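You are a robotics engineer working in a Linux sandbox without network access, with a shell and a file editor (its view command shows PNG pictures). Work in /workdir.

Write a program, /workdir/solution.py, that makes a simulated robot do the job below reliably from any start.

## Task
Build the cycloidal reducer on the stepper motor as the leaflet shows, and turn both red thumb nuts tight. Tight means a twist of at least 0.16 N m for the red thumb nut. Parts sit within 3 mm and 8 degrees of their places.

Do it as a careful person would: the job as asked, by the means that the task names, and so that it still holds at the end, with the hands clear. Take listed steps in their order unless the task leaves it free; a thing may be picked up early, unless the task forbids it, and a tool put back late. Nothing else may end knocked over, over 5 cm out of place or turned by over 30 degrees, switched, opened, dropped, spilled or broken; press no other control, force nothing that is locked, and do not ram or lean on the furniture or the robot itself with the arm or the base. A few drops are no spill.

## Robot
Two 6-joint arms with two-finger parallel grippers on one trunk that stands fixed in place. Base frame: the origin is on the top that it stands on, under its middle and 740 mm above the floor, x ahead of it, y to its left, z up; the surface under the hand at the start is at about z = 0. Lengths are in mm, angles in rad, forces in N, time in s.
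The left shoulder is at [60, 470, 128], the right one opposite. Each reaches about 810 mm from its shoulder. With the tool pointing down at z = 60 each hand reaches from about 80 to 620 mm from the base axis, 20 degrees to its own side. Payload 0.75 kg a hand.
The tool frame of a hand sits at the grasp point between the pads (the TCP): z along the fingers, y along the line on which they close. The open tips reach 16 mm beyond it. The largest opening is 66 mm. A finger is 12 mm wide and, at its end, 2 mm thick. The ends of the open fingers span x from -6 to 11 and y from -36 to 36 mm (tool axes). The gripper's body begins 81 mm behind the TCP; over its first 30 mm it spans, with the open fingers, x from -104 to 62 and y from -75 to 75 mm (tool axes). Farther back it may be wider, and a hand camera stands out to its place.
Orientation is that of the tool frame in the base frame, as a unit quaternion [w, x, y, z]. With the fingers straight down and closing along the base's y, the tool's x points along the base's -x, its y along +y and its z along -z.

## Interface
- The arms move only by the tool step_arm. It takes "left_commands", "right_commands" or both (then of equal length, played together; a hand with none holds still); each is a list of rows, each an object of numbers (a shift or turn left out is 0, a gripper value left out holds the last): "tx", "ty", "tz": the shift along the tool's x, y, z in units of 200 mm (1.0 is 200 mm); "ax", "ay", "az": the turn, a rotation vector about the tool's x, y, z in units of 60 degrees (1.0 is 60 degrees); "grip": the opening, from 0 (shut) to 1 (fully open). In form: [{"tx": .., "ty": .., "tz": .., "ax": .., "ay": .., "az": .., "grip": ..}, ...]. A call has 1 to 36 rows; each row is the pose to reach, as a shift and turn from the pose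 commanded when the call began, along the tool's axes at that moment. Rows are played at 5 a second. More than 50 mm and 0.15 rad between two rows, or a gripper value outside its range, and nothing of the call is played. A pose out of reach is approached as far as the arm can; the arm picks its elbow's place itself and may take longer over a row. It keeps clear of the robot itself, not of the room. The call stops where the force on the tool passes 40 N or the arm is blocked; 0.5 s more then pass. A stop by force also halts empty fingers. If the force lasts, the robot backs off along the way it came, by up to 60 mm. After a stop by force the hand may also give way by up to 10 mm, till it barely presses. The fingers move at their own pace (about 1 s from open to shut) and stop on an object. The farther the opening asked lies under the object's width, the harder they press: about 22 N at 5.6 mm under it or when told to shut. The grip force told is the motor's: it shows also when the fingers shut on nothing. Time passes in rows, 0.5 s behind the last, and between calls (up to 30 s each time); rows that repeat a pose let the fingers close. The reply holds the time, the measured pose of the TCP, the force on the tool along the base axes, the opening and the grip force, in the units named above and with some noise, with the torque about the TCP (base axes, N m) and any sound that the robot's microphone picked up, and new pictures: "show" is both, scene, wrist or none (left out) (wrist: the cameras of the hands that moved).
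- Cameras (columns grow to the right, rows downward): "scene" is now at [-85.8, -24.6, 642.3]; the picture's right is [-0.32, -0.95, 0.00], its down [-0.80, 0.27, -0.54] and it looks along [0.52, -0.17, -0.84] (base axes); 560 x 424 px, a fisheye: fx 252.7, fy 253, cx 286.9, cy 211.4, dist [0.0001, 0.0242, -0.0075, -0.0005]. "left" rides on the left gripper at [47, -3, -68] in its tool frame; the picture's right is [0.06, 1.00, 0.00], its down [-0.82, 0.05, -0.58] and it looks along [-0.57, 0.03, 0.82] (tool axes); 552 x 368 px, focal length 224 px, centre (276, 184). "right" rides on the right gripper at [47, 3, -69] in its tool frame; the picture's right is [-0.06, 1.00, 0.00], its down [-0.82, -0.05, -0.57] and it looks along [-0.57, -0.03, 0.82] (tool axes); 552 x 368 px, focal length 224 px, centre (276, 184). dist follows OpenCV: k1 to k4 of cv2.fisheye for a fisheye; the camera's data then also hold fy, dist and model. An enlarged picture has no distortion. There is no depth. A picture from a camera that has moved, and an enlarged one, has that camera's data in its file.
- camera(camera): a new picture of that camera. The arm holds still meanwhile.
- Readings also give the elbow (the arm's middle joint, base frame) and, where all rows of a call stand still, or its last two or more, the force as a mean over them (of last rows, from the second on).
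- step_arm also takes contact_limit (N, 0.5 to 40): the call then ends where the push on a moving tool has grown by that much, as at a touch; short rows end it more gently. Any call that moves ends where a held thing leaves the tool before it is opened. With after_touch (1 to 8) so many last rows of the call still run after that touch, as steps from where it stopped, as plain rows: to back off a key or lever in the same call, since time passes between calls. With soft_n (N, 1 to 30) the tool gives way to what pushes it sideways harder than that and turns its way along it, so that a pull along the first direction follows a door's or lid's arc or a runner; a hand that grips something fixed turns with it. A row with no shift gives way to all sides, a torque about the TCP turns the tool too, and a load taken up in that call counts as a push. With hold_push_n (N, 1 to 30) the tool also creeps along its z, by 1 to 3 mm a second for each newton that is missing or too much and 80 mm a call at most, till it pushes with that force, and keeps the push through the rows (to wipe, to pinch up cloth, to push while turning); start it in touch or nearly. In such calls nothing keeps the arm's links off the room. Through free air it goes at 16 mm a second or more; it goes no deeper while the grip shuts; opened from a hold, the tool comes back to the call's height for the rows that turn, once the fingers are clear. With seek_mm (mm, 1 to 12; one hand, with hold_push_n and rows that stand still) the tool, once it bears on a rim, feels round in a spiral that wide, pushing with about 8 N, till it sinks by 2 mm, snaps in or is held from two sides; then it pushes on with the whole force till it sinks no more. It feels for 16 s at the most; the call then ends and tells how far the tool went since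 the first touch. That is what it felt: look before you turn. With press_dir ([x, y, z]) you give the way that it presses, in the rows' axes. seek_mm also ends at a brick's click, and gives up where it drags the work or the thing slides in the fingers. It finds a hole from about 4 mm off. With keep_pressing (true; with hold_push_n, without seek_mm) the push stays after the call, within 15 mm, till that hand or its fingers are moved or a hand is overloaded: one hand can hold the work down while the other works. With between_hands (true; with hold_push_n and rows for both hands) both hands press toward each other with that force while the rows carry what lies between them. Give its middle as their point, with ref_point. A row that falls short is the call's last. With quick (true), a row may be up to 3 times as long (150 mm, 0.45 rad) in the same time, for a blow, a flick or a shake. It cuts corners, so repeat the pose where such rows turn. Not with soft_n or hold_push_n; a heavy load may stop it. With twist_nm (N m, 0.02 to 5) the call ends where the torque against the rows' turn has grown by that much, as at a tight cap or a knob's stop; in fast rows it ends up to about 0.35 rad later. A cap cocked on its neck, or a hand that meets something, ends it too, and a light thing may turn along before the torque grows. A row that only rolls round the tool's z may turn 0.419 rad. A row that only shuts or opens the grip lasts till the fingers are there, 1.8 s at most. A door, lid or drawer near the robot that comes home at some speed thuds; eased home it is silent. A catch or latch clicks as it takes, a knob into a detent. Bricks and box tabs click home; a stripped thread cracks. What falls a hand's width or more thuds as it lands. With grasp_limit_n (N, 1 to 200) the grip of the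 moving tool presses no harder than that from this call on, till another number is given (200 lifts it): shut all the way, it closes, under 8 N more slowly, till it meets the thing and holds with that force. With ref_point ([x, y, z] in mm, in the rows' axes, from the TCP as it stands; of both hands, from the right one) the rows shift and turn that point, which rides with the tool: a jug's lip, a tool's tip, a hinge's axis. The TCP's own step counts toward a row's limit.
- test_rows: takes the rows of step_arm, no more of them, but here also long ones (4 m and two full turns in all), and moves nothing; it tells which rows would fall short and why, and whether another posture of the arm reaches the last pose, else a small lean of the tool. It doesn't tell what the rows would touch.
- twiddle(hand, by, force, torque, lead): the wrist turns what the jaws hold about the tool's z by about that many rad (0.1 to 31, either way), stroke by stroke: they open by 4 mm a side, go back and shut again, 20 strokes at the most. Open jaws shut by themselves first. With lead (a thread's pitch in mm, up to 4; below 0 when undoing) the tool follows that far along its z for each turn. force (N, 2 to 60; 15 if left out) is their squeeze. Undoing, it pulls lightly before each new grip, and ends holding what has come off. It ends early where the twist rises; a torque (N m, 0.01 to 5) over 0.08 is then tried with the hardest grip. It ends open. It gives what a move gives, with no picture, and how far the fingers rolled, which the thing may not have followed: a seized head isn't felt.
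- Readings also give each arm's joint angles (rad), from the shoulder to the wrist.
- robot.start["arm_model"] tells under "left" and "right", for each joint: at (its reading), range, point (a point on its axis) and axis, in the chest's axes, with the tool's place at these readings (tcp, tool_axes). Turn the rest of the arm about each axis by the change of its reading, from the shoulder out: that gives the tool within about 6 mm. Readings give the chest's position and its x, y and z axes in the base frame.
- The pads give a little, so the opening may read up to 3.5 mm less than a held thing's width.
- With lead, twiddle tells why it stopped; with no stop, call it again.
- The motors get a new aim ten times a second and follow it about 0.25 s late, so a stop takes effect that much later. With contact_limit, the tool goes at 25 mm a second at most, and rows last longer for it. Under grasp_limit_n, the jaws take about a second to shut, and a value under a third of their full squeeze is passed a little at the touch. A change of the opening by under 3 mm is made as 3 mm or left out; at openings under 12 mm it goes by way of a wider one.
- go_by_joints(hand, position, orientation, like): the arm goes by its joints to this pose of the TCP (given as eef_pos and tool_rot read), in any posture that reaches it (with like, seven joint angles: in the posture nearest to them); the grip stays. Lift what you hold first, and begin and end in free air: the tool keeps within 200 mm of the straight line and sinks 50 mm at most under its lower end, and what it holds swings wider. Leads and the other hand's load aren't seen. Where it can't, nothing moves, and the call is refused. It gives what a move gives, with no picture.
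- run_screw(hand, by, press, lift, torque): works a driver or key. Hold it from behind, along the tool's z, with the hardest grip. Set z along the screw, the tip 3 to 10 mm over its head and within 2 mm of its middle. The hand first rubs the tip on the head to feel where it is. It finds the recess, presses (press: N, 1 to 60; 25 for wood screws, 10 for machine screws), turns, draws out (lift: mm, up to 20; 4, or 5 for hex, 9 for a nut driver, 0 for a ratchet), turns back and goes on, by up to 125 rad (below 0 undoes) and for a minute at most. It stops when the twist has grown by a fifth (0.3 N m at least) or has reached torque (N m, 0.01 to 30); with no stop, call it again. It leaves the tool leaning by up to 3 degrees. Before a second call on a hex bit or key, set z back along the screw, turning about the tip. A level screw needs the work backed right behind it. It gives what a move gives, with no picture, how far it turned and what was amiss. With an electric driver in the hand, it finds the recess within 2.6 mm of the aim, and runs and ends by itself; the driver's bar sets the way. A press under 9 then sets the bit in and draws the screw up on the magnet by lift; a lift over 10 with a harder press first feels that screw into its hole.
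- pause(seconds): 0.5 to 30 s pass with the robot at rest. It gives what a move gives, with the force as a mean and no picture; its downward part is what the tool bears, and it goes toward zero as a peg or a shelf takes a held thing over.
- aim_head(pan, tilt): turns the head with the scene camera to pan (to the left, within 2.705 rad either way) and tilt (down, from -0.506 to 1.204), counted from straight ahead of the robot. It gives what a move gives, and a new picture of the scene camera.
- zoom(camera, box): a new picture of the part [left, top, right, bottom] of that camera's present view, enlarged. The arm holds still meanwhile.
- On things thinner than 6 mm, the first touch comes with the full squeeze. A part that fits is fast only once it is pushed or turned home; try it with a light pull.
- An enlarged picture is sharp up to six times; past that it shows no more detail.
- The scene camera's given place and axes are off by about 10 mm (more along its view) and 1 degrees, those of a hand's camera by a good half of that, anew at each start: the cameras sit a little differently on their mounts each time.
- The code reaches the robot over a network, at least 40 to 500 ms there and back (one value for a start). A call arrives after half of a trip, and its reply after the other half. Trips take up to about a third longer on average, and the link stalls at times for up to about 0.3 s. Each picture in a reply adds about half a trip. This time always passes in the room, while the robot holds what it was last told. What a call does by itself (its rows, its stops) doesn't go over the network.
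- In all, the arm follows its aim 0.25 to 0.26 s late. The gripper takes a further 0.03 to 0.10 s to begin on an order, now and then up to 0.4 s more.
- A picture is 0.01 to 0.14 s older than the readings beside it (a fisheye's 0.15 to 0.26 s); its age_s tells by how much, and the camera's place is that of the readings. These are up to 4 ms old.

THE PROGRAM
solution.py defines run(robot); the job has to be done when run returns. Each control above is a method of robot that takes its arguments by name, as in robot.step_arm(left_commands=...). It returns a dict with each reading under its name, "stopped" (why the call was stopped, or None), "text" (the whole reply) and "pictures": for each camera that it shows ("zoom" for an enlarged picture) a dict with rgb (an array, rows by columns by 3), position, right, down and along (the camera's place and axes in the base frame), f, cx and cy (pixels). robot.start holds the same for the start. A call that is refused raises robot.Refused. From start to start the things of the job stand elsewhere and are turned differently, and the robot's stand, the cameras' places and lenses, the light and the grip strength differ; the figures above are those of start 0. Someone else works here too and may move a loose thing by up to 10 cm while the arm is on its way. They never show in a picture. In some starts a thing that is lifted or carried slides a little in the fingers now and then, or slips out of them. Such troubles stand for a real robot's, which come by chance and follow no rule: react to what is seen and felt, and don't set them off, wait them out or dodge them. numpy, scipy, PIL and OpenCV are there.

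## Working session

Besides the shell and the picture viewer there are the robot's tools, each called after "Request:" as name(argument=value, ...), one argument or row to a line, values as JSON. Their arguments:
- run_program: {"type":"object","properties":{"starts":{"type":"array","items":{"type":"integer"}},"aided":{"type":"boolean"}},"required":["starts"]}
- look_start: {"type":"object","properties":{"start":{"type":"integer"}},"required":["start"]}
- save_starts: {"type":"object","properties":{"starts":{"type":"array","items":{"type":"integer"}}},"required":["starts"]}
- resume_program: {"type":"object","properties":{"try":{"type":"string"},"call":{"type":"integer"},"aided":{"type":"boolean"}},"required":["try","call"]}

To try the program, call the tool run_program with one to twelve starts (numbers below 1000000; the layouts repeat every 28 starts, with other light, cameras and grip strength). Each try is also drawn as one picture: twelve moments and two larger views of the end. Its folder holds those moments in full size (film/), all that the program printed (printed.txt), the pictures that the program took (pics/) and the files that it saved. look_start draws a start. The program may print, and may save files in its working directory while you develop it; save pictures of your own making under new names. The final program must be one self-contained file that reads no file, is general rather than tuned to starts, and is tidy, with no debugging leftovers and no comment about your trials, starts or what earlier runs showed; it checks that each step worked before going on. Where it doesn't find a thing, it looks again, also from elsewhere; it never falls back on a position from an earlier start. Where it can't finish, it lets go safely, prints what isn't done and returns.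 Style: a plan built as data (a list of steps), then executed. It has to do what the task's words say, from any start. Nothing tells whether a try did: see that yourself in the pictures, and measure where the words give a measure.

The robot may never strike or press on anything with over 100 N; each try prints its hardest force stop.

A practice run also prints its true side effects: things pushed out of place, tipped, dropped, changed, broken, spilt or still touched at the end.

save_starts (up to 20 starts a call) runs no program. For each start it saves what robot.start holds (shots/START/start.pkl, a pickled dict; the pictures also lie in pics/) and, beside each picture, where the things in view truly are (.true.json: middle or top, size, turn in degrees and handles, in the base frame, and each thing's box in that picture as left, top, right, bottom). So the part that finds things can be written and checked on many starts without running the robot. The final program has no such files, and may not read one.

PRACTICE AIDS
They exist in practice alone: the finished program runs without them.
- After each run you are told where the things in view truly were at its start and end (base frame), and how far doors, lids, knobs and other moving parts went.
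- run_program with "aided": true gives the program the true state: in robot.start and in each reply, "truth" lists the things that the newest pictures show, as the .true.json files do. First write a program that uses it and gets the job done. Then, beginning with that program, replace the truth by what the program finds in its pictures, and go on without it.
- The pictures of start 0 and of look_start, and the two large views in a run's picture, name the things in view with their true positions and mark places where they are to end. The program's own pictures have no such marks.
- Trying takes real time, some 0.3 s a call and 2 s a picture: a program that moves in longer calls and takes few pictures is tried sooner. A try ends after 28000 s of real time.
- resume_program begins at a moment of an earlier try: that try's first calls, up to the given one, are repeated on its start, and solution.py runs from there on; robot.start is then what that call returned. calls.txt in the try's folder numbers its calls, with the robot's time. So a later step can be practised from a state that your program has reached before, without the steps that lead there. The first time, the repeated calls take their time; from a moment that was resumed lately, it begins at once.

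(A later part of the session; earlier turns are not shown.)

```bash
cd /workdir; grep -E "nudge|TROUBLE|STOPPED|found|world|relay|down|choice|parts|madeout" runs/048_start53/log.txt | sed 's/ F \[.*//; s/rol(.*//' | cut -c1-190
```

```text
[3] r madeout 0.66 413 f563 d [-0. -0. -0.] [-0. -0. -0.] sd [0.03 0.22 0.03] T:o-7/120
[3] r found output flange [255.2  -44.95  20.23] slant 120
[3] world cov(353,-275,8/0) lob(333,-29,70/0) out(248,-55,22/120) red(275,56,7/0) red(388,-141,7/0) 
[3] r nudge output flange [255.2  -44.95  20.23] [270.79 -95.69  22.07] [ 0.28  0.49 -0.83] [-28.32  68.37   0.  ]
[12] r madeout 0.61 370 f573 d [0. 0. 0.] [-0.  0. -0.] sd [0.16 0.04 0.11] T:o-27/120
[15] r madeout 0.81 489 f223 d [ 0.  0. -0.] [-0.  0. -0.] sd [0.16 0.3  0.17] T:o-27/120
[15] r found output flange [247.86  -1.45  17.72] slant 120
[15] world cov(353,-275,8/0) lob(333,-29,70/0) out(243,-12,22/120) red(275,56,7/0) red(388,-141,7/0) 
[15] r nudge output flange [247.86  -1.45  17.72] [256.43  49.69  18.34] [ 0.49 -0.28 -0.83] [-28.32 -68.37   0.  ]
[24] r madeout 0.69 428 f568 d [-0.  0. -0.] [ 0. -0. -0.] sd [0.16 0.08 0.08] T:o-11/120
[24] r found output flange [236.63 -54.93  19.34] slant 120
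[24] world cov(353,-275,8/0) lob(333,-29,70/0) out(229,-66,22/120) red(275,56,7/0) red(388,-141,7/0) 
[24] r relay output flange [235.2  -75.23] 1.5004 -0.3 [192.   0.] 1.57
[35] step_arm STOPPED: stopped in row 3 (right hand): the held thing left the tool; the commanded pose is now the measured one
[35] TROUBLE the right arm was stopped on its way
[42] parts red(283,66) out?(226,-60) red(394,-132) cov(356,-263)
[42] world cov(353,-275,8/0) lob(333,-29,70/0) out(225,-77,22/119) red(275,56,7/0) red(388,-141,7/0) 
[45] r madeout 0.75 451 f567 d [-0.  0.  0.] [ 0. -0. -0.] sd [0.04 0.09 0.13] T:o-13/119
[45] r found output flange [232.5  -64.71  20.62] slant 119
[45] world cov(353,-275,8/0) lob(333,-29,70/0) out(225,-77,22/119) red(275,56,7/0) red(388,-141,7/0) 
[45] r relay output flange [236.77 -84.77] 1.7805 -0.75 [192.   0.] 0.15
[51] TROUBLE the output flange does not lie as it seemed to
[56] parts red(283,66) out?(231,-66) red(394,-132) cov(355,-263)
[56] world cov(353,-275,8/0) lob(333,-29,70/0) out(228,-82,22/122) red(275,56,7/0) red(388,-141,7/0) 
[59] r madeout 0.64 377 f571 d [ 0. -0.  0.] [-0.  0.  0.] sd [0.07 0.07 0.15] T:o-16/122
[62] r madeout 0.73 441 f573 d [-0. -0.  0.] [0. 0. 0.] sd [0.11 0.04 0.12] T:o-16/122
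[62] r found output flange [235.67 -69.65  20.87] slant 122
[62] world cov(353,-275,8/0) lob(333,-29,70/0) out(228,-82,22/122) red(275,56,7/0) red(388,-141,7/0) 
[62] r nudge output flange [235.67 -69.65  20.87] [ 254.42 -116.5    23.26] [ 0.    0.3  -0.96] [-28.32  68.37   0.  ]
[70] r madeout 0.66 405 f583 d [-0.  0.  0.] [ 0. -0. -0.] sd [0.06 0.16 0.1 ] T:o-18/120
[70] r found output flange [206.42 -18.92  20.05] slant 120
[70] world cov(353,-275,8/0) lob(333,-29,70/0) out(200,-30,22/120) red(275,56,7/0) red(388,-141,7/0) 
[70] l relay output flange [202.55 -38.88] 1.3788 -0.75 [192.   0.] 0.15
[80] TROUBLE the output flange does not lie as it seemed to
[85] parts out?(195,-21) red(283,66) red(394,-132) cov(355,-263)
[85] world cov(353,-275,8/0) lob(333,-29,70/0) out(194,-38,22/119) red(275,56,7/0) red(388,-141,7/0) 
[88] r madeout 0.74 449 f575 d [0. 0. 0.] [-0.  0.  0.] sd [0.1  0.11 0.1 ] T:o-8/119
[88] r found output flange [201.96 -25.4   20.35] slant 119
[88] world cov(353,-275,8/0) lob(333,-29,70/0) out(194,-38,22/119) red(275,56,7/0) red(388,-141,7/0) 
[88] l relay output flange [207.98 -45.  ] 1.8688 -0.75 [192.   0.] 0.15
[96] TROUBLE the output flange does not lie as it seemed to
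[102] parts out?(203,-28) red(283,66) red(394,-132) cov(355,-263)
[102] world cov(353,-275,8/0) lob(333,-29,70/0) out(200,-43,22/122) red(275,56,7/0) red(388,-141,7/0) 
[105] r madeout 0.71 414 f573 d [ 0. -0.  0.] [ 0. -0. -0.] sd [0.07 0.06 0.15] T:o-11/122
[105] r found output flange [206.74 -30.15  20.56] slant 122
[105] world cov(353,-275,8/0) lob(333,-29,70/0) out(200,-43,22/122) red(275,56,7/0) red(388,-141,7/0) 
[105] l relay output flange [207.13 -50.18] 1.5904 -0.75 [192.   0.] 0.15
[129] l down [-1.23  1.5  -0.82] 0.29999999999969584
[136] r madeout 0.85 374 f548 d [0. 0. 0.] [ 0. -0.  0.] sd [0.07 0.06 0.15] T:o173/0
[136] r found output flange [187.77  -6.8   22.2 ] slant 0
[136] world cov(353,-275,8/0) lob(333,-29,70/0) out(180,-19,24/0) red(275,56,7/0) red(388,-141,7/0) 
[136] r choice output flange [187.85  -6.87] 1.2771
[179] r choice cover [ 355.95 -263.52] 0.4883
[190] step_arm STOPPED: stopped in row 16 (right hand): the held thing left the tool; the commanded pose is now the measured one
[190] TROUBLE the right arm was stopped on its way
[197] parts red(283,66) red(394,-132)
[197] world cov(443,-206,8/180) lob(333,-29,70/0) out(331,-30,87/0) red(275,56,7/0) red(388,-141,7/0) 
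[199] r madeout 0.74 121 f223 d [-0.  0.  0.] [ 0.  0. -0.] sd [0.09 0.13 0.34] T:c27/180
[199] r found cover [335.51 -19.19  67.89] slant 4
[199] world cov(443,-206,8/180) lob(333,-29,70/0) out(331,-30,87/0) red(275,56,7/0) red(388,-141,7/0) 
[205] TROUBLE the fallen cover cannot be picked up
[209] parts red(283,66) red(394,-132) cov?(335,-19)
[209] world cov(443,-206,8/180) lob(333,-29,70/0) out(331,-30,87/0) red(275,56,7/0) red(388,-141,7/0) 
[212] r madeout 0.43 198 f428 d [-0. -0. -0.] [ 0.  0. -0.] sd [0.58 0.12 0.38] T:c27/180
[212] r madeout 0.48 188 f223 d [-0.  0. -0.] [-0. -0.  0.] sd [0.07 0.06 0.18] T:c27/180
[215] r madeout 0.18 79 f317 d [0. 0. 0.] [-0. -0. -0.] sd [0.5  0.84 1.48] T:c27/180
[215] r madeout 0.86 418 f223 d [ 0. -0. -0.] [-0. -0. -0.] sd [1.06 0.22 0.03] T:c27/180
[215] r found cover [396.75 -16.65 108.09] slant 39
[215] world cov(443,-206,8/180) lob(333,-29,70/0) out(331,-30,87/0) red(275,56,7/0) red(388,-141,7/0) 
[215] r relay cover [391.68 -16.76] 0.0215 0.15 [192.   0.] 0
[230] TROUBLE the right hand does not settle
[235] parts red(283,66) red(394,-132) cov?(433,-4)
[235] world cov(443,-206,8/180) lob(333,-29,70/0) out(331,-30,87/0) red(275,56,7/0) red(388,-141,7/0) 
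[238] r madeout 0.36 167 f421 d [ 0. -0.  0.] [-0.  0. -0.] sd [0.56 0.31 0.52] T:c27/180
[239] r madeout 0.45 91 f223 d [-0. -0.  0.] [ 0. -0.  0.] sd [0.27 0.45 0.84] T:c27/180
[241] r madeout 0.47 116 f223 d [0. 0. 0.] [ 0. -0.  0.] sd [0.07 0.16 0.27] T:c27/180
[241] r madeout 0.43 123 f223 d [-0.  0.  0.] [0. 0. 0.] sd [0.43 0.42 1.71] T:c27/180
[244] r madeout 0.33 157 f418 d [ 0. -0.  0.] [-0. -0. -0.] sd [0.39 0.17 0.5 ] T:c27/180
[245] r madeout 0.96 73 f223 d [-0. -0.  0.] [ 0. -0.  0.] sd [0.25 0.46 2.06] T:c27/180
[248] r madeout 0.39 191 f945 d [ 0.  0. -0.] [ 0. -0.  0.] sd [0.29 4.21 0.15] T:c27/180
[248] r madeout 0.39 195 f223 d [-0.  0. -0.] [-0. -0.  0.] sd [0.16 0.09 0.17] T:c27/180
[253] l madeout 0.35 199 f697 d [ 0. -0. -0.] [-0. -0.  0.] sd [0.4  0.1  0.36] T:c27/180
[253] l madeout 0.75 119 f223 d [-0. -0.  0.] [ 0. -0.  0.] sd [0.11 0.19 0.33] T:c27/180
[253] l found cover [339.23 -15.85  69.09] slant 2
[253] world cov(443,-206,8/180) lob(333,-29,70/0) out(331,-30,87/0) red(275,56,7/0) red(388,-141,7/0) 
[260] TROUBLE the fallen cover cannot be picked up
[264] parts red(283,66) red(394,-132) cov?(339,-15)
[264] world cov(443,-206,8/180) lob(333,-29,70/0) out(331,-30,87/0) red(275,56,7/0) red(388,-141,7/0) 
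[267] r madeout 0.85 404 f761 d [0. 0. 0.] [ 0.  0. -0.] sd [1.47 1.35 0.01] T:c27/180
[267] r found cover [308.97 219.09  51.4 ] slant 30
[267] world cov(443,-206,8/180) lob(333,-29,70/0) out(331,-30,87/0) red(275,56,7/0) red(388,-141,7/0) 
[267] l relay cover [308.93 215.15] -1.5813 0.0 [192.   0.] 0
[271] TROUBLE the cover does not lie as it seemed to
[276] parts red(283,66) red(394,-132) cov?(308,215)
[276] world cov(443,-206,8/180) lob(333,-29,70/0) out(331,-30,87/0) red(275,56,7/0) red(388,-141,7/0) 
[280] l madeout 0.41 143 f1072 d [-0.  0.  0.] [ 0.  0. -0.] sd [ 2.71 10.36  0.04] T:c27/180
[280] l madeout 0.61 196 f223 d [-0.  0.  0.] [ 0. -0. -0.] sd [0.13 0.65 0.35] T:c27/180
[283] l madeout 0.38 137 f1068 d [-0.  0.  0.] [ 0. -0.  0.] sd [0.92 4.42 0.03] T:c27/180
[283] l madeout 0.59 203 f223 d [0. 0. 0.] [-0. -0.  0.] sd [0.56 0.39 0.54] T:c27/180
[286] l madeout 0.54 285 f1164 d [-0. -0. -0.] [-0.  0. -0.] sd [0.39 1.53 0.01] T:c27/180
[287] l madeout 0.50 60 f364 d [-0.  0. -0.] [-0. -0. -0.] sd [0.36 0.25 2.55] T:c27/180
[290] r madeout 0.50 278 f223 d [ 0. -0.  0.] [ 0. -0.  0.] sd [0.17 1.82 0.64] T:c27/180
[290] r madeout 0.65 116 f223 d [-0.  0.  0.] [ 0. -0. -0.] sd [0.1  0.16 0.34] T:c27/180
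[294] l madeout 0.34 192 f697 d [ 0. -0. -0.] [-0.  0. -0.] sd [0.66 0.22 0.26] T:c27/180
[294] l madeout 0.44 168 f223 d [0. 0. 0.] [-0.  0.  0.] sd [0.11 0.36 0.2 ] T:c27/180
[298] r madeout 0.35 181 f388 d [-0. -0.  0.] [-0. -0. -0.] sd [0.41 0.13 0.44] T:c27/180
[298] r madeout 0.41 124 f223 d [-0.  0.  0.] [ 0. -0. -0.] sd [0.1  0.07 0.21] T:c27/180
[301] r madeout 0.40 188 f421 d [0. 0. 0.] [ 0.  0. -0.] sd [0.46 0.29 0.37] T:c27/180
[301] r madeout 0.41 188 f223 d [ 0. -0. -0.] [ 0.  0. -0.] sd [0.07 0.07 0.21] T:c27/180
[306] l madeout 0.29 102 f470 d [0. 0. 0.] [ 0. -0. -0.] sd [0.66 1.23 0.29] T:c27/180
[307] l madeout 0.69 64 f223 d [-0.  0.  0.] [ 0.  0. -0.] sd [ 5.95  8.76 16.05] T:c27/180
[312] r madeout 0.32 115 f476 d [0. 0. 0.] [-0. -0. -0.] sd [0.38 0.66 0.28] T:c27/180
[312] r madeout 0.71 278 f223 d [ 0. -0.  0.] [-0.  0. -0.] sd [4.82 1.71 0.05] T:c27/180
[312] r found cover [293.11 104.13  99.71] slant 27
[312] world cov(443,-206,8/180) lob(333,-29,70/0) out(331,-30,87/0) red(275,56,7/0) red(388,-141,7/0) 
[312] l relay cover [293.06 100.49] 1.5583 -0.3 [192.   0.] 0
[316] TROUBLE the cover does not lie as it seemed to
[320] parts red(283,66) red(394,-132) cov?(293,100)
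[320] world cov(443,-206,8/180) lob(333,-29,70/0) out(331,-30,87/0) red(275,56,7/0) red(388,-141,7/0) 
[323] l madeout 0.67 369 f362 d [-0. -0.  0.] [-0.  0.  0.] sd [3.31 0.62 0.06] T:c27/180
[323] l found cover [ 503.44 -106.16   14.25] slant 34
[323] world cov(443,-206,8/180) lob(333,-29,70/0) out(331,-30,87/0) red(275,56,7/0) red(388,-141,7/0) 
[323] r relay cover [ 499.02 -105.8 ] 3.0624 -0.15 [192.   0.] 0
[328] TROUBLE the cover does not lie as it seemed to
```

View /workdir/runs/048_start53/film.png

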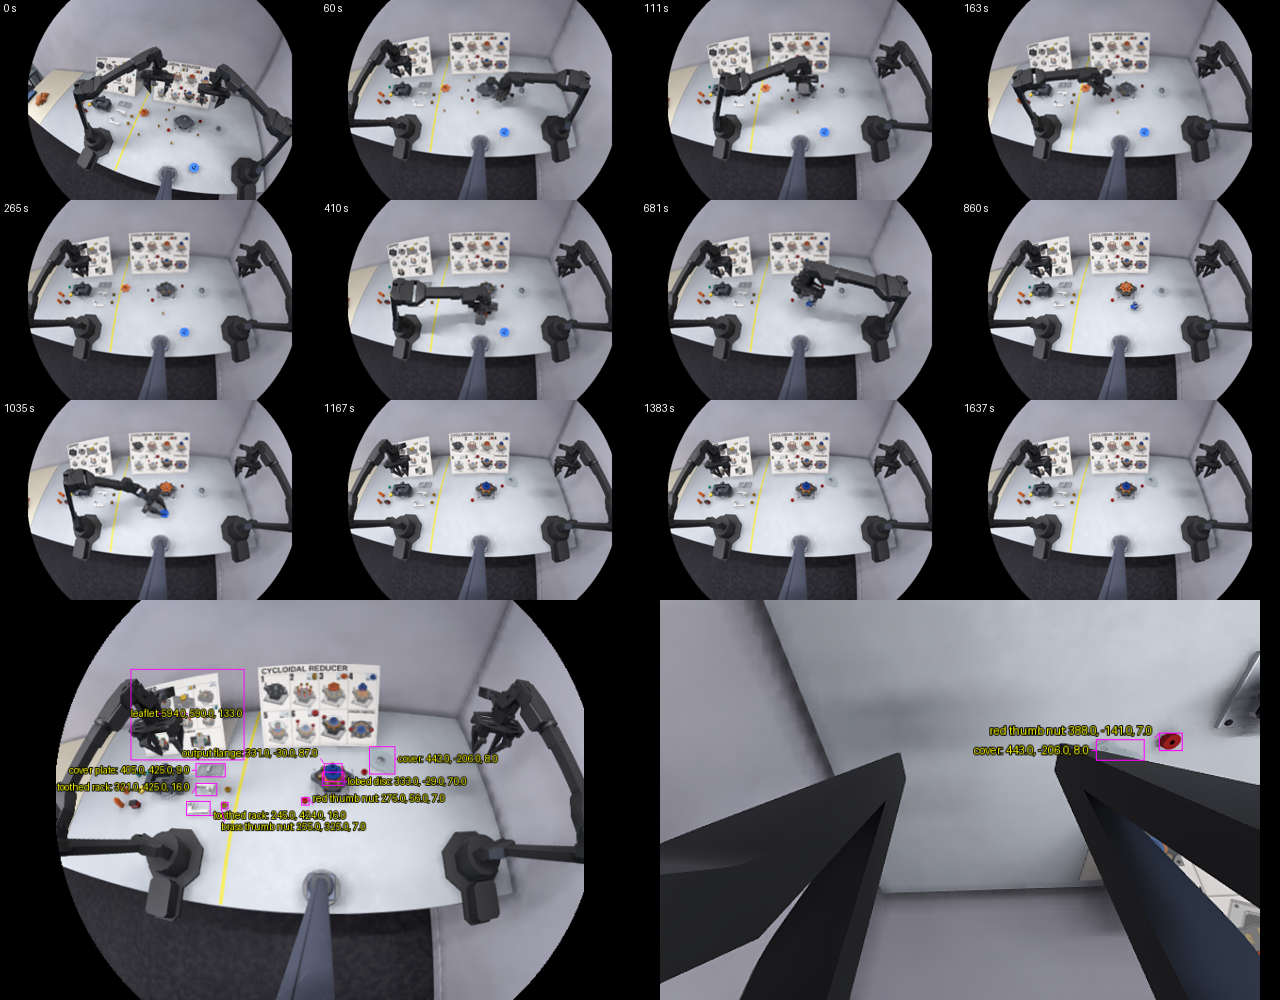

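```bash
cd /workdir; awk -F'[][]' '($2>=24 && $2<=52) || ($2>=70 && $2<=130) || ($2>=215 && $2<=231)' runs/048_start53/log.txt | grep -v world | cut -c1-170; cat src/c_vision.py
```

```text
[24] r madeout 0.69 428 f568 d [-0.  0. -0.] [ 0. -0. -0.] sd [0.16 0.08 0.08] T:o-11/120
[24] r found output flange [236.63 -54.93  19.34] slant 120 F [2.7 9.9 0.8] gap 65.4
[24] r relay output flange [235.2  -75.23] 1.5004 -0.3 [192.   0.] 1.57 F [2.7 9.9 0.8] gap 65.4
[27] r fallen 0.64 373 f432 d [-1.6   0.06 -0.45] [-0.24 -0.09  5.84] sd [0.04 0.04 0.04] T:o-11/120
[28] r settle 1 2.5 [-0.85  1.49  1.07] F [-0.7 -2.8  1.4] gap 38.4
[30] r fallen 0.63 354 f351 d [ 1.71  0.61 -4.2 ] [-8.32 -8.46 -6.38] sd [0.03 0.03 0.03] T:o3/120
[31] r settle 1 1.5 [1.12 1.95 0.2 ] F [ 3.4  9.6 -2.3] gap 38.4
[32] r settle 1 1.5 [-1.17  0.49 -1.68] F [-3.4 -8.7  0.4] gap 38.4
[33] r settle 1.2 1.5 [-0.78 -0.06 -0.04] F [0.2 1.6 2.3] gap 38.4
[34] r grasp [39.22 -0.13  2.51] F [-0.9 -2.   1.7] gap 22.4
[35] step_arm STOPPED: stopped in row 3 (right hand): the held thing left the tool; the commanded pose is now the measured one
[35] step_arm TEXT stopped in row 3 (right hand): the held thing left the tool; the commanded pose is now the measured one
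[35] TROUBLE the right arm was stopped on its way
[42] parts red(283,66) out?(226,-60) red(394,-132) cov(356,-263)
[42] CHECKPOINT 8
[45] r madeout 0.75 451 f567 d [-0.  0.  0.] [ 0. -0. -0.] sd [0.04 0.09 0.13] T:o-13/119
[45] r found output flange [232.5  -64.71  20.62] slant 119 F [-3.4 -7.5 -1.6] gap 66.0
[45] r relay output flange [236.77 -84.77] 1.7805 -0.75 [192.   0.] 0.15 F [-3.4 -7.5 -1.6] gap 66.0
[48] r fallen 0.65 358 f530 d [-1.25  0.09 -1.13] [-0.1  -0.26 -0.4 ] sd [0.02 0.07 0.02] T:o-13/119
[49] r settle 1 2.5 [ 0.62 -0.63  0.32] F [0.5 2.4 3. ] gap 38.1
[51] r fallen 0.26 126 f389 d [ 3.75 -3.14  4.13] [-1.39 -5.33 -1.68] sd [0.04 0.14 0.03] T:o-16/122
[51] TROUBLE the output flange does not lie as it seemed to
[70] r madeout 0.66 405 f583 d [-0.  0.  0.] [ 0. -0. -0.] sd [0.06 0.16 0.1 ] T:o-18/120
[70] r found output flange [206.42 -18.92  20.05] slant 120 F [-4.2 -9.  -2.1] gap 66.0
[70] l relay output flange [202.55 -38.88] 1.3788 -0.75 [192.   0.] 0.15 F [ 5.4 -2.2  4.2] gap 66.0
[75] l fallen 0.66 336 f583 d [ 0.21 -0.43 -1.35] [-0.12  0.03 -0.52] sd [0.05 0.05 0.02] T:o-18/120
[76] l settle 1 2.5 [0.21 0.26 2.65] F [ 0.1 -0.4  2.8] gap 38.0
[77] l settle 1 2.5 [0.64 0.83 2.7 ] F [ 2.1 -5.1 -1. ] gap 38.0
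[78] l settle 1.2 2.5 [-0.41 -0.31  1.41] F [ 3.7 -7.8 -4.4] gap 38.0
[80] l fallen 0.22 130 f475 d [-0.51  2.89 -2.18] [-4.7  -1.48  4.39] sd [0.1  0.09 0.03] T:o-8/119
[80] TROUBLE the output flange does not lie as it seemed to
[85] parts out?(195,-21) red(283,66) red(394,-132) cov(355,-263)
[85] CHECKPOINT 8
[88] r madeout 0.74 449 f575 d [0. 0. 0.] [-0.  0.  0.] sd [0.1  0.11 0.1 ] T:o-8/119
[88] r found output flange [201.96 -25.4   20.35] slant 119 F [-0.7 -7.9 -2.1] gap 66.0
[88] l relay output flange [207.98 -45.  ] 1.8688 -0.75 [192.   0.] 0.15 F [ 0.  -1.9 -3.8] gap 38.0
[93] l fallen 0.68 395 f601 d [-0.56  0.33 -1.37] [-0.07 -0.21 -0.51] sd [0.03 0.07 0.02] T:o-8/119
[94] l settle 1 2.5 [-0.68 -1.56  0.77] F [ 0.  -0.1  2.2] gap 38.1
[96] l fallen 0.31 162 f472 d [ 2.    1.83 -6.34] [-0.1   9.91  0.36] sd [0.05 0.12 0.04] T:o-11/122
[96] TROUBLE the output flange does not lie as it seemed to
[102] parts out?(203,-28) red(283,66) red(394,-132) cov(355,-263)
[102] CHECKPOINT 8
[105] r madeout 0.71 414 f573 d [ 0. -0.  0.] [ 0. -0. -0.] sd [0.07 0.06 0.15] T:o-11/122
[105] r found output flange [206.74 -30.15  20.56] slant 122 F [-2.7 -7.1 -2.2] gap 66.0
[105] l relay output flange [207.13 -50.18] 1.5904 -0.75 [192.   0.] 0.15 F [ 0.9  1.  -3.6] gap 38.0
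[109] l fallen 0.68 355 f600 d [-0.15  0.32 -2.68] [-0.23  0.66  0.33] sd [0.06 0.04 0.02] T:o-11/122
[110] l settle 1 2.5 [ 2.11 -1.21  0.57] F [ 1.4 -0.1  3.2] gap 38.1
[111] l settle 1 2.5 [ 0.6  -0.5   0.61] F [ 2.  -1.9 -1.4] gap 38.0
[113] l fallen 0.68 363 f481 d [ 1.06  5.73 -5.81] [-4.41 -4.2  -5.49] sd [0.05 0.05 0.02] T:o-3/122
[114] l settle 1 1.5 [-0.14  1.01  2.33] F [ 1.7 -0.4  1.4] gap 38.0
[115] l settle 1 1.5 [-1.62  0.83  2.35] F [ 1.5 -4.2 -1.6] gap 38.0
[116] l settle 1.2 1.5 [-2.29  0.47  1.74] F [ 2.6 -4.8 -4.7] gap 38.0
[117] l settle 1.4 1.5 [1.52 1.77 0.27] F [ 2.1 -6.7 -3.9] gap 38.0
[118] l settle 1.6 1.5 [ 1.7  -1.78  0.01] F [ 0.7 -8.  -4.6] gap 38.0
[119] l settle 1.8 1.5 [ 0.08 -0.88 -0.46] F [ 2.7 -5.  -4.5] gap 38.0
[120] l grasp [38.73  0.19 19.82] F [ 0.4 -3.3  0.5] gap 21.7
[123] l load 0.73 348 f421 d [0.22 0.08 0.75] [-0.12  0.02  0.  ] sd [0.04 0.03 0.01] in-hand [37.95  0.11 19.88] axis [-56.17  -0.24] T:o-3/122
[127] l load 0.76 362 f428 d [-0.03 -0.05 -0.04] [-0.01  0.05  0.  ] sd [0.04 0.03 0.01] in-hand [38.    0.09 19.84] axis [-56.18  -0.26] T:o171/18
[128] l settle 1 2.5 [ 1.49  0.57 -0.44] F [-3.2  5.4  2. ] gap 21.7
[129] l down [-1.23  1.5  -0.82] 0.29999999999969584 F [ 0.7 -1.1  3.9] gap 21.7
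[215] r madeout 0.18 79 f317 d [0. 0. 0.] [-0. -0. -0.] sd [0.5  0.84 1.48] T:c27/180
[215] r madeout 0.86 418 f223 d [ 0. -0. -0.] [-0. -0. -0.] sd [1.06 0.22 0.03] T:c27/180
[215] r found cover [396.75 -16.65 108.09] slant 39 F [ -5.6 -10.   -2.3] gap 66.0
[215] r relay cover [391.68 -16.76] 0.0215 0.15 [192.   0.] 0 F [ -5.6 -10.   -2.3] gap 66.0
[218] r fallen 0.75 222 f372 d [13.86 -2.64 30.5 ] [-0.52 12.3   4.01] sd [0.59 0.14 0.02] T:c27/180
[219] r settle 1 2.5 [-0.76 -0.79  1.04] F [-10.8 -13.4  -4.8] gap 52.0
[221] r fallen 0.72 254 f329 d [ 7.21 14.57 10.38] [0.04 4.32 0.66] sd [0.53 0.15 0.01] T:c27/180
[222] r settle 1 1.5 [ 5.39 -6.64  0.83] F [-5.7 -7.5 -1.2] gap 52.0
[223] r settle 1 1.5 [ 6.25 -8.8  -1.49] F [11.4 13.7  3.6] gap 52.0
[224] r settle 1.2 1.5 [ 6.64 -9.27  2.07] F [ -9.1 -12.9  -2.9] gap 52.0
[225] r settle 1.4 1.5 [ 6.52 -7.11  2.98] F [-6.1 -9.3 -1.7] gap 52.0
[226] r settle 1.6 1.5 [ 7.29 -7.15  3.91] F [ -8.5 -13.1  -2.4] gap 52.0
[227] r settle 1.8 1.5 [ 5.08 -6.66 -7.95] F [11.  14.8  1.7] gap 52.0
[228] r settle 2 1.5 [ 5.57 -6.13 -1.41] F [1.8 1.4 3. ] gap 52.0
[229] r settle 2.2 1.5 [ 7.3  -6.73  6.65] F [ -9.3 -13.8  -2.4] gap 52.0
[230] r settle 2.4 1.5 [ 6.99 -6.38  6.23] F [-10.5 -13.5  -3.9] gap 52.0
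[230] TROUBLE the right hand does not settle

# ---------------------------------------------------------------- pictures

class View:
    """One picture with its camera."""

    def __init__(self, picture):
        self.picture = picture
        self.rgb = np.asarray(picture["rgb"])
        axes = np.c_[picture["right"], picture["down"], picture["along"]]
        self.given = self.pose = pose(picture["position"], Rotation.from_matrix(axes).as_matrix())
        self.f = picture["f"]
        self.centre = np.array([picture["cx"], picture["cy"]]) - 0.5
        self.size = np.array(self.rgb.shape[1::-1])
        self.tone = self.rgb.astype(np.float32)
        self.fields, self.colours = {}, None

    def project(self, points):
        """Pixels of points in the camera's frame."""
        flat = points[..., :2] / np.maximum(points[..., 2:], 1e-3)
        if self.picture.get("model") == "fisheye":
            radius = np.linalg.norm(flat, axis=-1, keepdims=True) + 1e-9
            angle = np.arctan(radius)
            flat = flat / radius * angle * np.polyval([*self.picture["dist"][::-1], 1], angle ** 2)
        return flat * self.f + self.centre

    def rays(self, pixels):
        flat = (np.asarray(pixels, float) - self.centre) / self.f
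        return np.concatenate([flat, np.ones_like(flat[..., :1])], -1)

    def shows(self, pixels, border=3):
        return ((pixels > border) & (pixels < self.size - 1 - border)).all(-1)

    def box(self, points, aspect=1.0, most=6.0):
        """A box, enlarged at most so many times, round these points of the world."""
        pixels = self.project(carry(inv(self.pose), points)) + 0.5
        half = max(np.ptp(pixels[:, 0]) / aspect, np.ptp(pixels[:, 1]), self.size[1] / most) / 2 * np.array([aspect, 1])
        middle = (pixels.min(0) + pixels.max(0)) / 2
        return np.round(np.r_[np.maximum(middle - half, 0), np.minimum(middle + half, self.size)]).astype(int).tolist()

    def patches(self, hues, least_colour=0.42, bodies=()):
        """The pixels of each strongly coloured patch whose hue, in degrees, lies in this range.

        What lies within one of the bodies, each given by its corners in the world, is left out.
        """
        if self.colours is None:
            smooth = cv2.GaussianBlur(self.tone, (0, 0), 1.0)
            light = smooth.sum(2)
            white = np.median(smooth[light >= np.median(light)], 0)
            self.colours = cv2.split(cv2.cvtColor(smooth / white, cv2.COLOR_RGB2HSV))
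        hue, colour, value = self.colours
        mask = ((hue - hues[0]) % 360 < hues[1] - hues[0]) & (colour > least_colour) & (value > 0.15)
        mask = mask.astype(np.uint8)
        for corners in bodies:
            pixels = np.round(self.project(carry(inv(self.pose), corners)).clip(-9999, 9999)).astype(np.int32)
            cv2.fillConvexPoly(mask, cv2.convexHull(pixels), 0)
        count, labels = cv2.connectedComponents(cv2.morphologyEx(mask, cv2.MORPH_OPEN, np.ones((2, 2))))
        return [np.argwhere(labels == label)[:, ::-1] - 0.5 for label in range(1, count)]

    def ground(self, pixels, height=0.0):
        """Where the lines of sight through these pixels reach this height."""
        rays = self.rays(pixels) @ self.pose[:3, :3].T
        return self.pose[:3, 3] + rays * (height - self.pose[2, 3]) / np.minimum(rays[..., 2:], -1e-3)

    def field(self, blur):
        """How clearly an edge runs through each pixel, with its doubled angle, as two channels."""
        if blur not in self.fields:
            smooth = cv2.GaussianBlur(self.tone, (0, 0), 1.0)
            gx, gy = cv2.Sobel(smooth, -1, 1, 0) / 8, cv2.Sobel(smooth, -1, 0, 1) / 8
            xx, yy, xy = (gx * gx).sum(2), (gy * gy).sum(2), (gx * gy).sum(2)
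            field = np.dstack([xx - yy, 2 * xy]) / (xx + yy + 6 * np.median(xx + yy) + 0.5)[..., None]
            self.fields[blur] = cv2.GaussianBlur(field, (0, 0), blur)
        return self.fields[blur]

    def outline(self, shape, T, blockers=()):
        """The shape's edge points in sight at pose T, with their pixels and their normals in the picture."""
        points, directions = shape.edges(inv(T)[:3, 3])
        seen = np.ones(len(points), bool)
        for body, B, margin in blockers:
            seen &= ~body.hides(carry(inv(B) @ T, points), inv(B)[:3, 3], margin)
        points, directions = points[seen], directions[seen]
        pixels = self.project(carry(T, points))
        along = unit(self.project(carry(T, points + 0.01 * directions)) - pixels)
        return points, pixels, np.c_[along[:, 1], -along[:, 0]]

    def scan(self, shape, T, shifts, blockers=(), blur=1.5, most=260):
        """How well the picture's edges match the shape at T after each of these shifts."""
        points, _, normals = self.outline(shape, T, blockers)
        every = max(1, len(points) // most)
        points, normals = carry(T, points[::every]), normals[::every]
        doubled = np.c_[normals[:, 0] ** 2 - normals[:, 1] ** 2, 2 * normals[:, 0] * normals[:, 1]].astype(np.float32)
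        scores = np.zeros(len(shifts))
        for first in range(0, len(shifts) if len(points) else 0, 4000):
            pixels = self.project(points + shifts[first:first + 4000, None]).astype(np.float32)
            found = cv2.remap(self.field(blur), pixels, None, cv2.INTER_LINEAR)
            scores[first:first + 4000] = (found * doubled).sum(2).mean(1)
        return scores

    def nearest_edges(self, pixels, normals, reach):
        """For each pixel, how far along its normal an edge lies, and how clear that edge is (0 to 1)."""
        steps = np.arange(-reach - 1, reach + 1.01, 0.5)
        line = pixels[:, None] + steps[:, None] * normals[:, None]
        across = np.c_[-normals[:, 1], normals[:, 0]][:, None]
        profile = np.mean([cv2.remap(self.tone, (line + k * across).astype(np.float32), None, cv2.INTER_LINEAR,
                                     borderMode=cv2.BORDER_REPLICATE) for k in (-1.5, -0.5, 0.5, 1.5)], 0)
        slope, steps = np.linalg.norm(profile[:, 4:] - profile[:, :-4], axis=2), steps[2:-2]
        peak = np.zeros(slope.shape, bool)
        peak[:, 1:-1] = (slope[:, 1:-1] >= slope[:, 2:]) & (slope[:, 1:-1] > slope[:, :-2])
        merit = peak * slope ** 0.7 * np.exp(-0.5 * (steps / (0.6 * reach)) ** 2)
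        best, row = np.clip(merit.argmax(1), 1, len(steps) - 2), np.arange(len(pixels))
        before, at, after = slope[row, best - 1], slope[row, best], slope[row, best + 1]
        offset = steps[best] + 0.25 * np.clip((before - after) / np.minimum(before - 2 * at + after, -1e-6), -2, 2)
        return offset, np.clip((at - 4) / 14, 0, 1) * peak[row, best]

    def fit(self, shape, T, blockers=(), spread=(5, 5, 5, 0.1, 0.1, 0.1), reaches=(7, 5, 3.5, 2.5, 2, 2), prior=None):
        """Moves the shape from pose T onto the picture's edges.

        spread tells how far the pose may be from the prior one, along and about the shape's own axes.
        """
        prior = T if prior is None else prior
        stiffness = np.diag(1 / np.square(spread))
        for reach in reaches:
            points, pixels, normals = self.outline(shape, T, blockers)
            inside = self.shows(pixels)
            if inside.sum() < 12:
                return Fit(T, 0.0, 0, np.diag(np.square(spread)))
            points, pixels, normals = points[inside], pixels[inside], normals[inside]
            offset, clarity = self.nearest_edges(pixels, normals, reach)
            goal = pixels + offset[:, None] * normals
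            for _ in range(3):
                seen = carry(T, points)
                miss = ((self.project(seen) - goal) * normals).sum(1)
                pull = np.c_[normals, -(normals * seen[:, :2]).sum(1) / seen[:, 2]] * (self.f / seen[:, 2:]) @ T[:3, :3]
                jacobian = np.c_[pull, np.cross(points, pull)]
                weight = clarity / (1 + (miss / (reach / 4)) ** 2) ** 2 / (reach / 3) ** 2
                away = inv(prior) @ T
                information = jacobian.T @ (jacobian * weight[:, None]) + stiffness
                step = -np.linalg.solve(information, jacobian.T @ (weight * miss)
                                        + stiffness @ np.r_[away[:3, 3], rotvec(away)])
                T = T @ pose(step[:3], step[3:])
        hits = (np.minimum(clarity * 3, 1) * (abs(miss) < 0.9)).sum()
        return Fit(T, hits / len(points), hits, np.linalg.inv(information))

    def search(self, shape, T, blockers=(), far=(8, 8, 8), turns=(0,), spread=(5, 5, 5, 0.1, 0.1, 0.1), tries=3):
        """The best fit within far of pose T (along the shape's own axes), also turned about its axis."""
        step = max(2.5 * T[2, 3] / self.f, max(far) / 16)
        blur = round(max(1.5, 0.6 * step * self.f / T[2, 3]), 0)
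        sight = unit(T[:3, 3])
        axes = swing(UP, sight)
        reach = np.linalg.norm(axes.T @ T[:3, :3] * far, axis=1)
        shifts = grid(span(reach[0], step), span(reach[1], step), span(reach[2], 2.5 * step)) @ axes.T
        shifts = shifts[(np.square(shifts @ T[:3, :3] / (np.array(far) + step)).sum(1)) <= 1]
        starts = []
        for turn in turns:
            scores = self.scan(shape, T @ spin(turn), shifts, blockers, blur)
            for _ in range(tries):
                best = scores.argmax()
                starts.append((scores[best], pose(shifts[best]) @ T @ spin(turn)))
                scores[np.linalg.norm(shifts - shifts[best], axis=1) < 3.5 * step] = -1
        starts.sort(key=lambda start: -start[0])
        fits = [self.fit(shape, S, blockers, spread) for _, S in starts[:tries]]
        return max(fits, key=Fit.worth)

    def hunt(self, shape, centre, places, **search):
        """The share and the world pose of the upright shape's best fit at one of these places round centre."""
        camera, fits = inv(self.pose), []
        scores = self.scan(shape, camera @ pose(centre), (places - centre) @ camera[:3, :3].T, blur=2.0, most=130)
        for _ in range(4):
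            place = places[scores.argmax()]
            scores[np.linalg.norm(places - place, axis=1) < 30] = -1
            fits.append(self.search(shape, camera @ pose(place), tries=1, **search))
        best = max(fits, key=lambda fit: fit.share)
        return best.share, self.pose @ best.T

    def overlap(self, shape, T, patch):
        """Shifts the shape from pose T onto a patch of pixels; returns their overlap (0 to 1) and the pose."""
        pixels = self.project(carry(T, shape.corners))
        shift = (patch.min(0) + patch.max(0) - pixels.min(0) - pixels.max(0)) / 2
        hulls = [cv2.convexHull(points.astype(np.float32)) for points in (pixels + shift, patch)]
        common = cv2.intersectConvexConvex(*hulls)[0]
        return common / (sum(map(cv2.contourArea, hulls)) - common), pose((*shift * T[2, 3] / self.f, 0)) @ T

    def rummage(self, shape, starts, blockers, patch):
        """The best fit from the rough poses that match best the picture's edges or the shape's patch of colour."""
        def by_edges(T):
            scores = self.scan(shape, T, shifts, blur=round(1 + pixels / 40), most=90)
            return scores.max(), pose(shifts[scores.argmax()]) @ T

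        size = np.linalg.norm(np.ptp(shape.corners, axis=0)[1:])
        shifts = grid(span(0.4, 0.05), span(0.4, 0.05), [0]) * size @ swing(UP, unit(starts[0][:3, 3])).T
        pixels = size * self.f / starts[0][2, 3]
        matches = [map(by_edges, starts), [self.overlap(shape, T, patch) for T in starts if patch is not None]]
        fits = [self.fit(shape, T, blockers, (size / 3,) * 3 + (0.3,) * 3,
                         reaches=(*np.linspace(3 + pixels / coarseness, 4, 5), 3, 2.5, 2, 2))
                for found, coarseness in zip(matches, (12, 40))
                for _, T in sorted(found, key=lambda match: -match[0])[:16]]
        return max(fits, key=Fit.worth)


class Fit:
    """A pose in the camera's frame, the share and number of edge points that agree, and its covariance."""

    def __init__(self, T, share, hits, covariance):
        self.T, self.share, self.hits, self.covariance = T, share, hits, covariance

    def worth(self):
        return self.hits * self.share
```

```bash
cd /workdir; cat dev/t23.py; for r in 033 037 039 042 047 048; do python3 dev/t23.py $r 2>&1 | cut -c1-150 | head -14; done; grep -B3 "held thing left" runs/033_start37/log.txt runs/037_start66/log.txt runs/039_start117/log.txt runs/048_start53/log.txt -h | grep -v TEXT | cut -c1-180
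```

```text
import sys,glob,re,numpy as np
np.set_printoptions(precision=1,suppress=True,linewidth=200)
num=lambda s:np.array([float(v) for v in s.split()])
S={}
for r in sys.argv[1:]:
  for d in sorted(glob.glob('/workdir/runs/%03d_*'%int(r))):
    kind=None; last=None
    for l in open(d+'/log.txt'):
        w=l.split()
        if len(w)<3: continue
        br=[num(x) for x in re.findall(r'\[([-\d. ]+)\]',l[l.index(' '):])]
        if w[2] in('choice','relay'): kind=w[3][:3]; last=None; first=True
        elif w[2]=='part': pz=br[0][2]
        elif w[2]=='grasp': g=br[0]
        elif w[2]=='load':
            ih,ax=br[3],br[4]
            if first: S.setdefault(kind,[]).append((pz,ih[2]-g[2],ih[0]-g[0],ih[2],ih[0])); first=False
            elif last is not None and (np.linalg.norm(ih-last[0])>1.6 or np.linalg.norm(ax-last[1])>3) and prev not in('feel',): print(d[-11:],w[0],kind,'slide',ih-last[0],ax-last[1],w[3])
            last=(ih,ax)
        if w[2]!='motor': prev=w[2]
for k,v in S.items():
    v=np.array(v); a=np.polyfit(v[:,0],v[:,1],1)
    print(k,len(v),'partz %.1f+-%.1f loaddz %.1f+-%.1f fit %.2f %.2f res %.2f'%(v[:,0].mean(),v[:,0].std(),v[:,1].mean(),v[:,1].std(),*a,np.std(v[:,1]-np.polyval(a,v[:,0]))),'z %.1f..%.1f x %.1f..%.1f'%(v[:,3].min(),v[:,3].max(),v[:,4].min(),v[:,4].max()))
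033_start28 [307] cov slide [-0.8 -0.1  6.2] [-0.3  0.5] 0.85
033_start28 [327] cov slide [ 0.5 -0.   4.3] [-2.8  0.3] 0.90
033_start28 [380] red slide [ 0.5 -0.  -1.7] [0.2 0.3] 0.91
033_start30 [346] red slide [-4.7 -0.5 -0.9] [ 2.1 -0.8] 0.90
033_start31 [406] red slide [-0.1  0.   2.2] [-0.7  0.4] 0.90
033_start37 [297] lob slide [0.3 0.  5.3] [-1.6  0. ] 0.88
033_start37 [405] cov slide [ 0.5 -0.   3.8] [-0.4  0.1] 0.89
033_start37 [471] red slide [ 0.6 -0.1  4.2] [-0.3  0.6] 0.94
033_start37 [476] red slide [0.1 0.  3.9] [-0.1 -0.3] 0.89
rol 78 partz -0.2+-0.9 loaddz 0.3+-0.5 fit 0.14 0.31 res 0.53 z 18.7..25.9 x 0.4..4.5
lob 12 partz -0.8+-0.8 loaddz 0.2+-0.4 fit 0.03 0.22 res 0.38 z 27.6..29.7 x 0.2..3.6
out 13 partz -0.6+-0.8 loaddz 0.0+-0.5 fit -0.15 -0.08 res 0.53 z 46.6..51.9 x -7.5..3.9
cov 14 partz 0.4+-1.0 loaddz -0.1+-0.3 fit -0.00 -0.12 res 0.26 z 20.9..27.7 x 0.0..12.5
red 29 partz -0.8+-0.7 loaddz 0.3+-0.6 fit 0.22 0.50 res 0.56 z 18.3..21.6 x 0.3..4.1
037_start66 [397] cov slide [ 0.2 -0.1  4.1] [-0.3  0.4] 0.84
037_start67 [485] red slide [0.5 0.1 2. ] [-1.6 -0.6] 0.94
037_start84 [402] red slide [ 1.   0.1 -1.8] [-0.3  0.6] 1.00
037_start86 [143] rol slide [-9.2  0.2 -5. ] [35.1 -0.9] 0.71
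037_start86 [146] rol slide [ 1.1 -0.1 -1.6] [-0.7 -0.3] 0.82
037_start86 [150] rol slide [-1.6  0.2  2.3] [0.5 0.8] 0.93
037_start86 [203] rol slide [-0.2  0.   2.2] [-0.5  0.2] 0.81
037_start87 [329] cov slide [ 0.7 -0.   6.1] [-2.9  0.4] 0.86
037_start89 [167] rol slide [-0.  -0.   2.3] [0.3 0.3] 0.88
037_start89 [217] rol slide [ 0.  -0.   1.7] [0.2 0.3] 0.82
rol 96 partz -0.1+-0.9 loaddz 0.4+-0.7 fit 0.19 0.42 res 0.63 z 17.1..25.6 x -1.9..6.4
lob 15 partz -1.1+-0.6 loaddz 0.4+-1.9 fit 0.09 0.51 res 1.91 z 27.1..35.2 x 0.1..3.6
out 16 partz -0.5+-0.6 loaddz 0.2+-0.6 fit 0.08 0.28 res 0.56 z 45.7..50.6 x -8.4..7.5
cov 18 partz 0.5+-1.0 loaddz 0.0+-0.5 fit -0.04 0.07 res 0.49 z 21.2..24.5 x 0.4..3.7
39_start112 [397] red slide [ 0.6  0.1 -1.6] [0.  0.7] 0.99
39_start116 [165] rol slide [-0.  -0.1  1.8] [-0.1 -0. ] 0.83
39_start116 [270] lob slide [-1.  -0.2  6.5] [-0.1 -0. ] 0.87
39_start117 [43] rol slide [-0.2  0.   4.4] [-1.6  0.1] 0.85
39_start117 [164] rol slide [-0.1 -0.1  2.4] [-0.3 -0.5] 0.76
039_start93 [348] out slide [0.2 0.1 7.3] [-0.3 -0.2] 0.86
039_start96 [302] out slide [-0.2  0.1  3.2] [0.2 0.1] 0.88
rol 95 partz -0.1+-0.8 loaddz 0.4+-0.6 fit -0.05 0.36 res 0.55 z 18.1..24.2 x 0.2..4.6
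lob 14 partz -1.0+-0.8 loaddz 0.0+-0.4 fit -0.03 0.00 res 0.42 z 26.9..29.9 x -0.6..4.7
out 16 partz -0.5+-0.7 loaddz 0.1+-0.6 fit -0.19 0.01 res 0.58 z 45.7..49.8 x -8.7..5.8
cov 17 partz 0.5+-0.8 loaddz 0.1+-0.5 fit 0.08 0.09 res 0.50 z 21.0..24.0 x 0.2..4.0
red 37 partz -0.4+-0.9 loaddz 0.3+-0.6 fit -0.05 0.24 res 0.57 z 16.0..23.0 x -1.2..8.6
042_start16 [260] lob slide [-0.   0.   5.1] [0.3 0.1] 0.86
042_start16 [398] red slide [ 0.1 -0.   2.9] [ 0.1 -0.2] 0.88
042_start17 [134] rol slide [-0.1  0.2  2.8] [-0.8  0.2] 0.78
042_start17 [296] lob slide [1.1 0.  6.9] [-3.5  0.4] 0.83
042_start21 [147] rol slide [-0.1 -0.2  2. ] [-0.4  0.7] 0.83
042_start21 [361] lob slide [ 0.1 -0.1  5.5] [0.2 0.1] 0.87
042_start21 [461] red slide [ 1.3 -0.2  0.7] [-5.1  1.1] 0.94
rol 44 partz -0.1+-0.8 loaddz 0.3+-0.6 fit -0.02 0.31 res 0.60 z 19.4..25.2 x -3.9..4.7
lob 5 partz -0.5+-0.6 loaddz -0.0+-0.3 fit 0.40 0.18 res 0.24 z 27.8..28.9 x 1.2..2.8
out 6 partz -0.8+-0.4 loaddz -0.0+-0.5 fit 0.78 0.56 res 0.39 z 48.6..50.0 x -3.5..3.3
cov 6 partz 0.3+-0.7 loaddz 1.2+-2.3 fit -1.09 1.45 res 2.19 z 21.2..29.2 x 1.1..3.7
red 15 partz -0.4+-0.5 loaddz 0.2+-0.6 fit 0.75 0.50 res 0.40 z 18.2..22.6 x -2.4..4.4
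47_start123 [491] red slide [0.9 0.  2.5] [-0.9 -0.2] 0.90
47_start125 [164] rol slide [ 0.1 -0.1  2.2] [-0.6  0.6] 0.84
47_start125 [345] cov slide [ 0.5  1.1 -1.1] [-0.3  0.4] 0.84
047_start25 [259] rol slide [-0.1 -0.1  2.1] [-0.6  0.4] 0.87
047_start25 [314] lob slide [0.6 0.  5.5] [-1.9 -0.1] 0.93
047_start25 [454] red slide [-0.1  0.   2.2] [-0.2 -0.1] 0.87
047_start53 [257] rol slide [-0.2 -0.   2. ] [-0.5  0.1] 0.89
047_start53 [315] lob slide [-0.2  0.   5.4] [ 0.1 -0.1] 0.88
rol 42 partz -0.1+-0.8 loaddz 0.4+-0.6 fit 0.26 0.39 res 0.54 z 19.1..25.0 x -0.2..4.1
lob 8 partz -0.9+-0.7 loaddz 0.2+-0.3 fit 0.04 0.26 res 0.26 z 27.8..29.7 x 1.4..2.6
out 8 partz -0.7+-0.4 loaddz 0.2+-0.5 fit 0.32 0.43 res 0.47 z 42.1..51.0 x -18.3..7.0
cov 5 partz 0.5+-0.7 loaddz 0.1+-0.3 fit -0.08 0.11 res 0.28 z 21.2..22.6 x 1.4..3.5
red 11 partz -0.1+-0.7 loaddz 0.1+-0.7 fit -0.01 0.07 res 0.70 z 18.8..22.4 x 0.8..4.0
Traceback (most recent call last):
  File "/workdir/dev/t23.py", line 17, in <module>
    if first: S.setdefault(kind,[]).append((pz,ih[2]-g[2],ih[0]-g[0],ih[2],ih[0])); first=False
                                            ^^
NameError: name 'pz' is not defined
[155] l part 0.73 165 f1341 d [0.   0.48 0.68] [0.24 0.03 0.02] sd [0.02 0.06 0.11] 
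[157] l grasp [ 1.7  -0.   22.46] F [-0.7 -2.9  4. ] gap 11.8
[160] l load 0.80 108 f1326 d [-0.03 -0.55 -1.18] [ 1.52 -0.06 -0.  ] sd [0.02 0.05 0.08] in-hand [ 1.15 -0.03 23.63] axis [-1.64 -0.01] 
[161] step_arm STOPPED: stopped in row 10 (left hand): the held thing left the tool; the commanded pose is now the measured one
--
[258] r part 0.94 378 f223 d [ 0.67  0.03 -0.49] [-0.08  0.1   0.06] sd [0.06 0.05 0.12] T:l9/0
[259] r part 0.84 336 f559 d [ 0.17  0.1  -0.38] [-0.13  0.1   0.02] sd [0.03 0.02 0.06] T:l9/0
[264] r grasp [ 2.4  -0.04 29.36] F [-1.5 -4.1  1.4] gap 23.2
[265] step_arm STOPPED: stopped in row 3 (right hand): the held thing left the tool; the commanded pose is now the measured one
--
[477] l motor 0.72 110 f223 d [-0.04 -0.05  0.01] [-0.08  0.01  0.05] sd [0.09 0.08 0.24] T:l-60/0 T:o59/0
[477] l load 0.88 160 f223 d [-0.03 -0.03 -0.32] [ 0.02 -0.43 -0.  ] sd [0.16 0.17 0.28] in-hand [ 2.39  0.03 28.83] axis [ 0.17 -1.2 ] 
[477] l seat [-0.95 -1.   -2.02] F [  3.   -2.7 -18.3] gap 20.1
[478] step_arm STOPPED: stopped in row 2 (left hand): the held thing left the tool; the commanded pose is now the measured one
--
[366] r settle 1 1.5 [-0.1  -0.46  0.42] F [1.  2.2 2.6] gap 51.6
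[367] r grasp [ 2.24  0.01 21.77] F [-0.2  1.9  3.4] gap 34.2
[370] r load 0.82 360 f382 d [-0.16 -0.03  0.11] [-0.49  0.4   0.05] sd [0.02 0.02 0.05] in-hand [ 2.1   0.1  21.65] axis [ 0.11 -0.66] T:c171/0
[371] step_arm STOPPED: stopped in row 4 (right hand): the held thing left the tool; the commanded pose is now the measured one
--
[392] r settle 1 1.5 [-0.39 -0.37 -0.56] F [0.5 0.6 3.3] gap 51.6
[393] r grasp [ 1.16  0.   22.84] F [-2.4 -0.9  6. ] gap 34.3
[396] r load 0.80 328 f327 d [-1.12 -0.27  0.25] [-0.1  -0.04  0.42] sd [0.02 0.02 0.04] in-hand [ 2.3   0.19 22.58] axis [0.03 0.08] T:c-74/0
[397] step_arm STOPPED: stopped in row 5 (right hand): the held thing left the tool; the commanded pose is now the measured one
--
[32] r settle 1 1.5 [-1.17  0.49 -1.68] F [-3.4 -8.7  0.4] gap 38.4
[33] r settle 1.2 1.5 [-0.78 -0.06 -0.04] F [0.2 1.6 2.3] gap 38.4
[34] r grasp [39.22 -0.13  2.51] F [-0.9 -2.   1.7] gap 22.4
[35] step_arm STOPPED: stopped in row 3 (right hand): the held thing left the tool; the commanded pose is now the measured one
--
[186] r settle 1 1.5 [-0.08  0.4  -0.18] F [ 0.4 -0.4  3.3] gap 51.8
[187] r grasp [ 1.73 -0.03 22.71] F [ 1.  -0.1  5.9] gap 34.5
[189] r load 0.84 315 f223 d [ 0.4   0.11 -0.49] [0.31 0.37 0.1 ] sd [0.04 0.03 0.06] in-hand [ 2.14  0.02 23.2 ] axis [0.23 0.64] T:c97/0
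[190] step_arm STOPPED: stopped in row 16 (right hand): the held thing left the tool; the commanded pose is now the measured one
```

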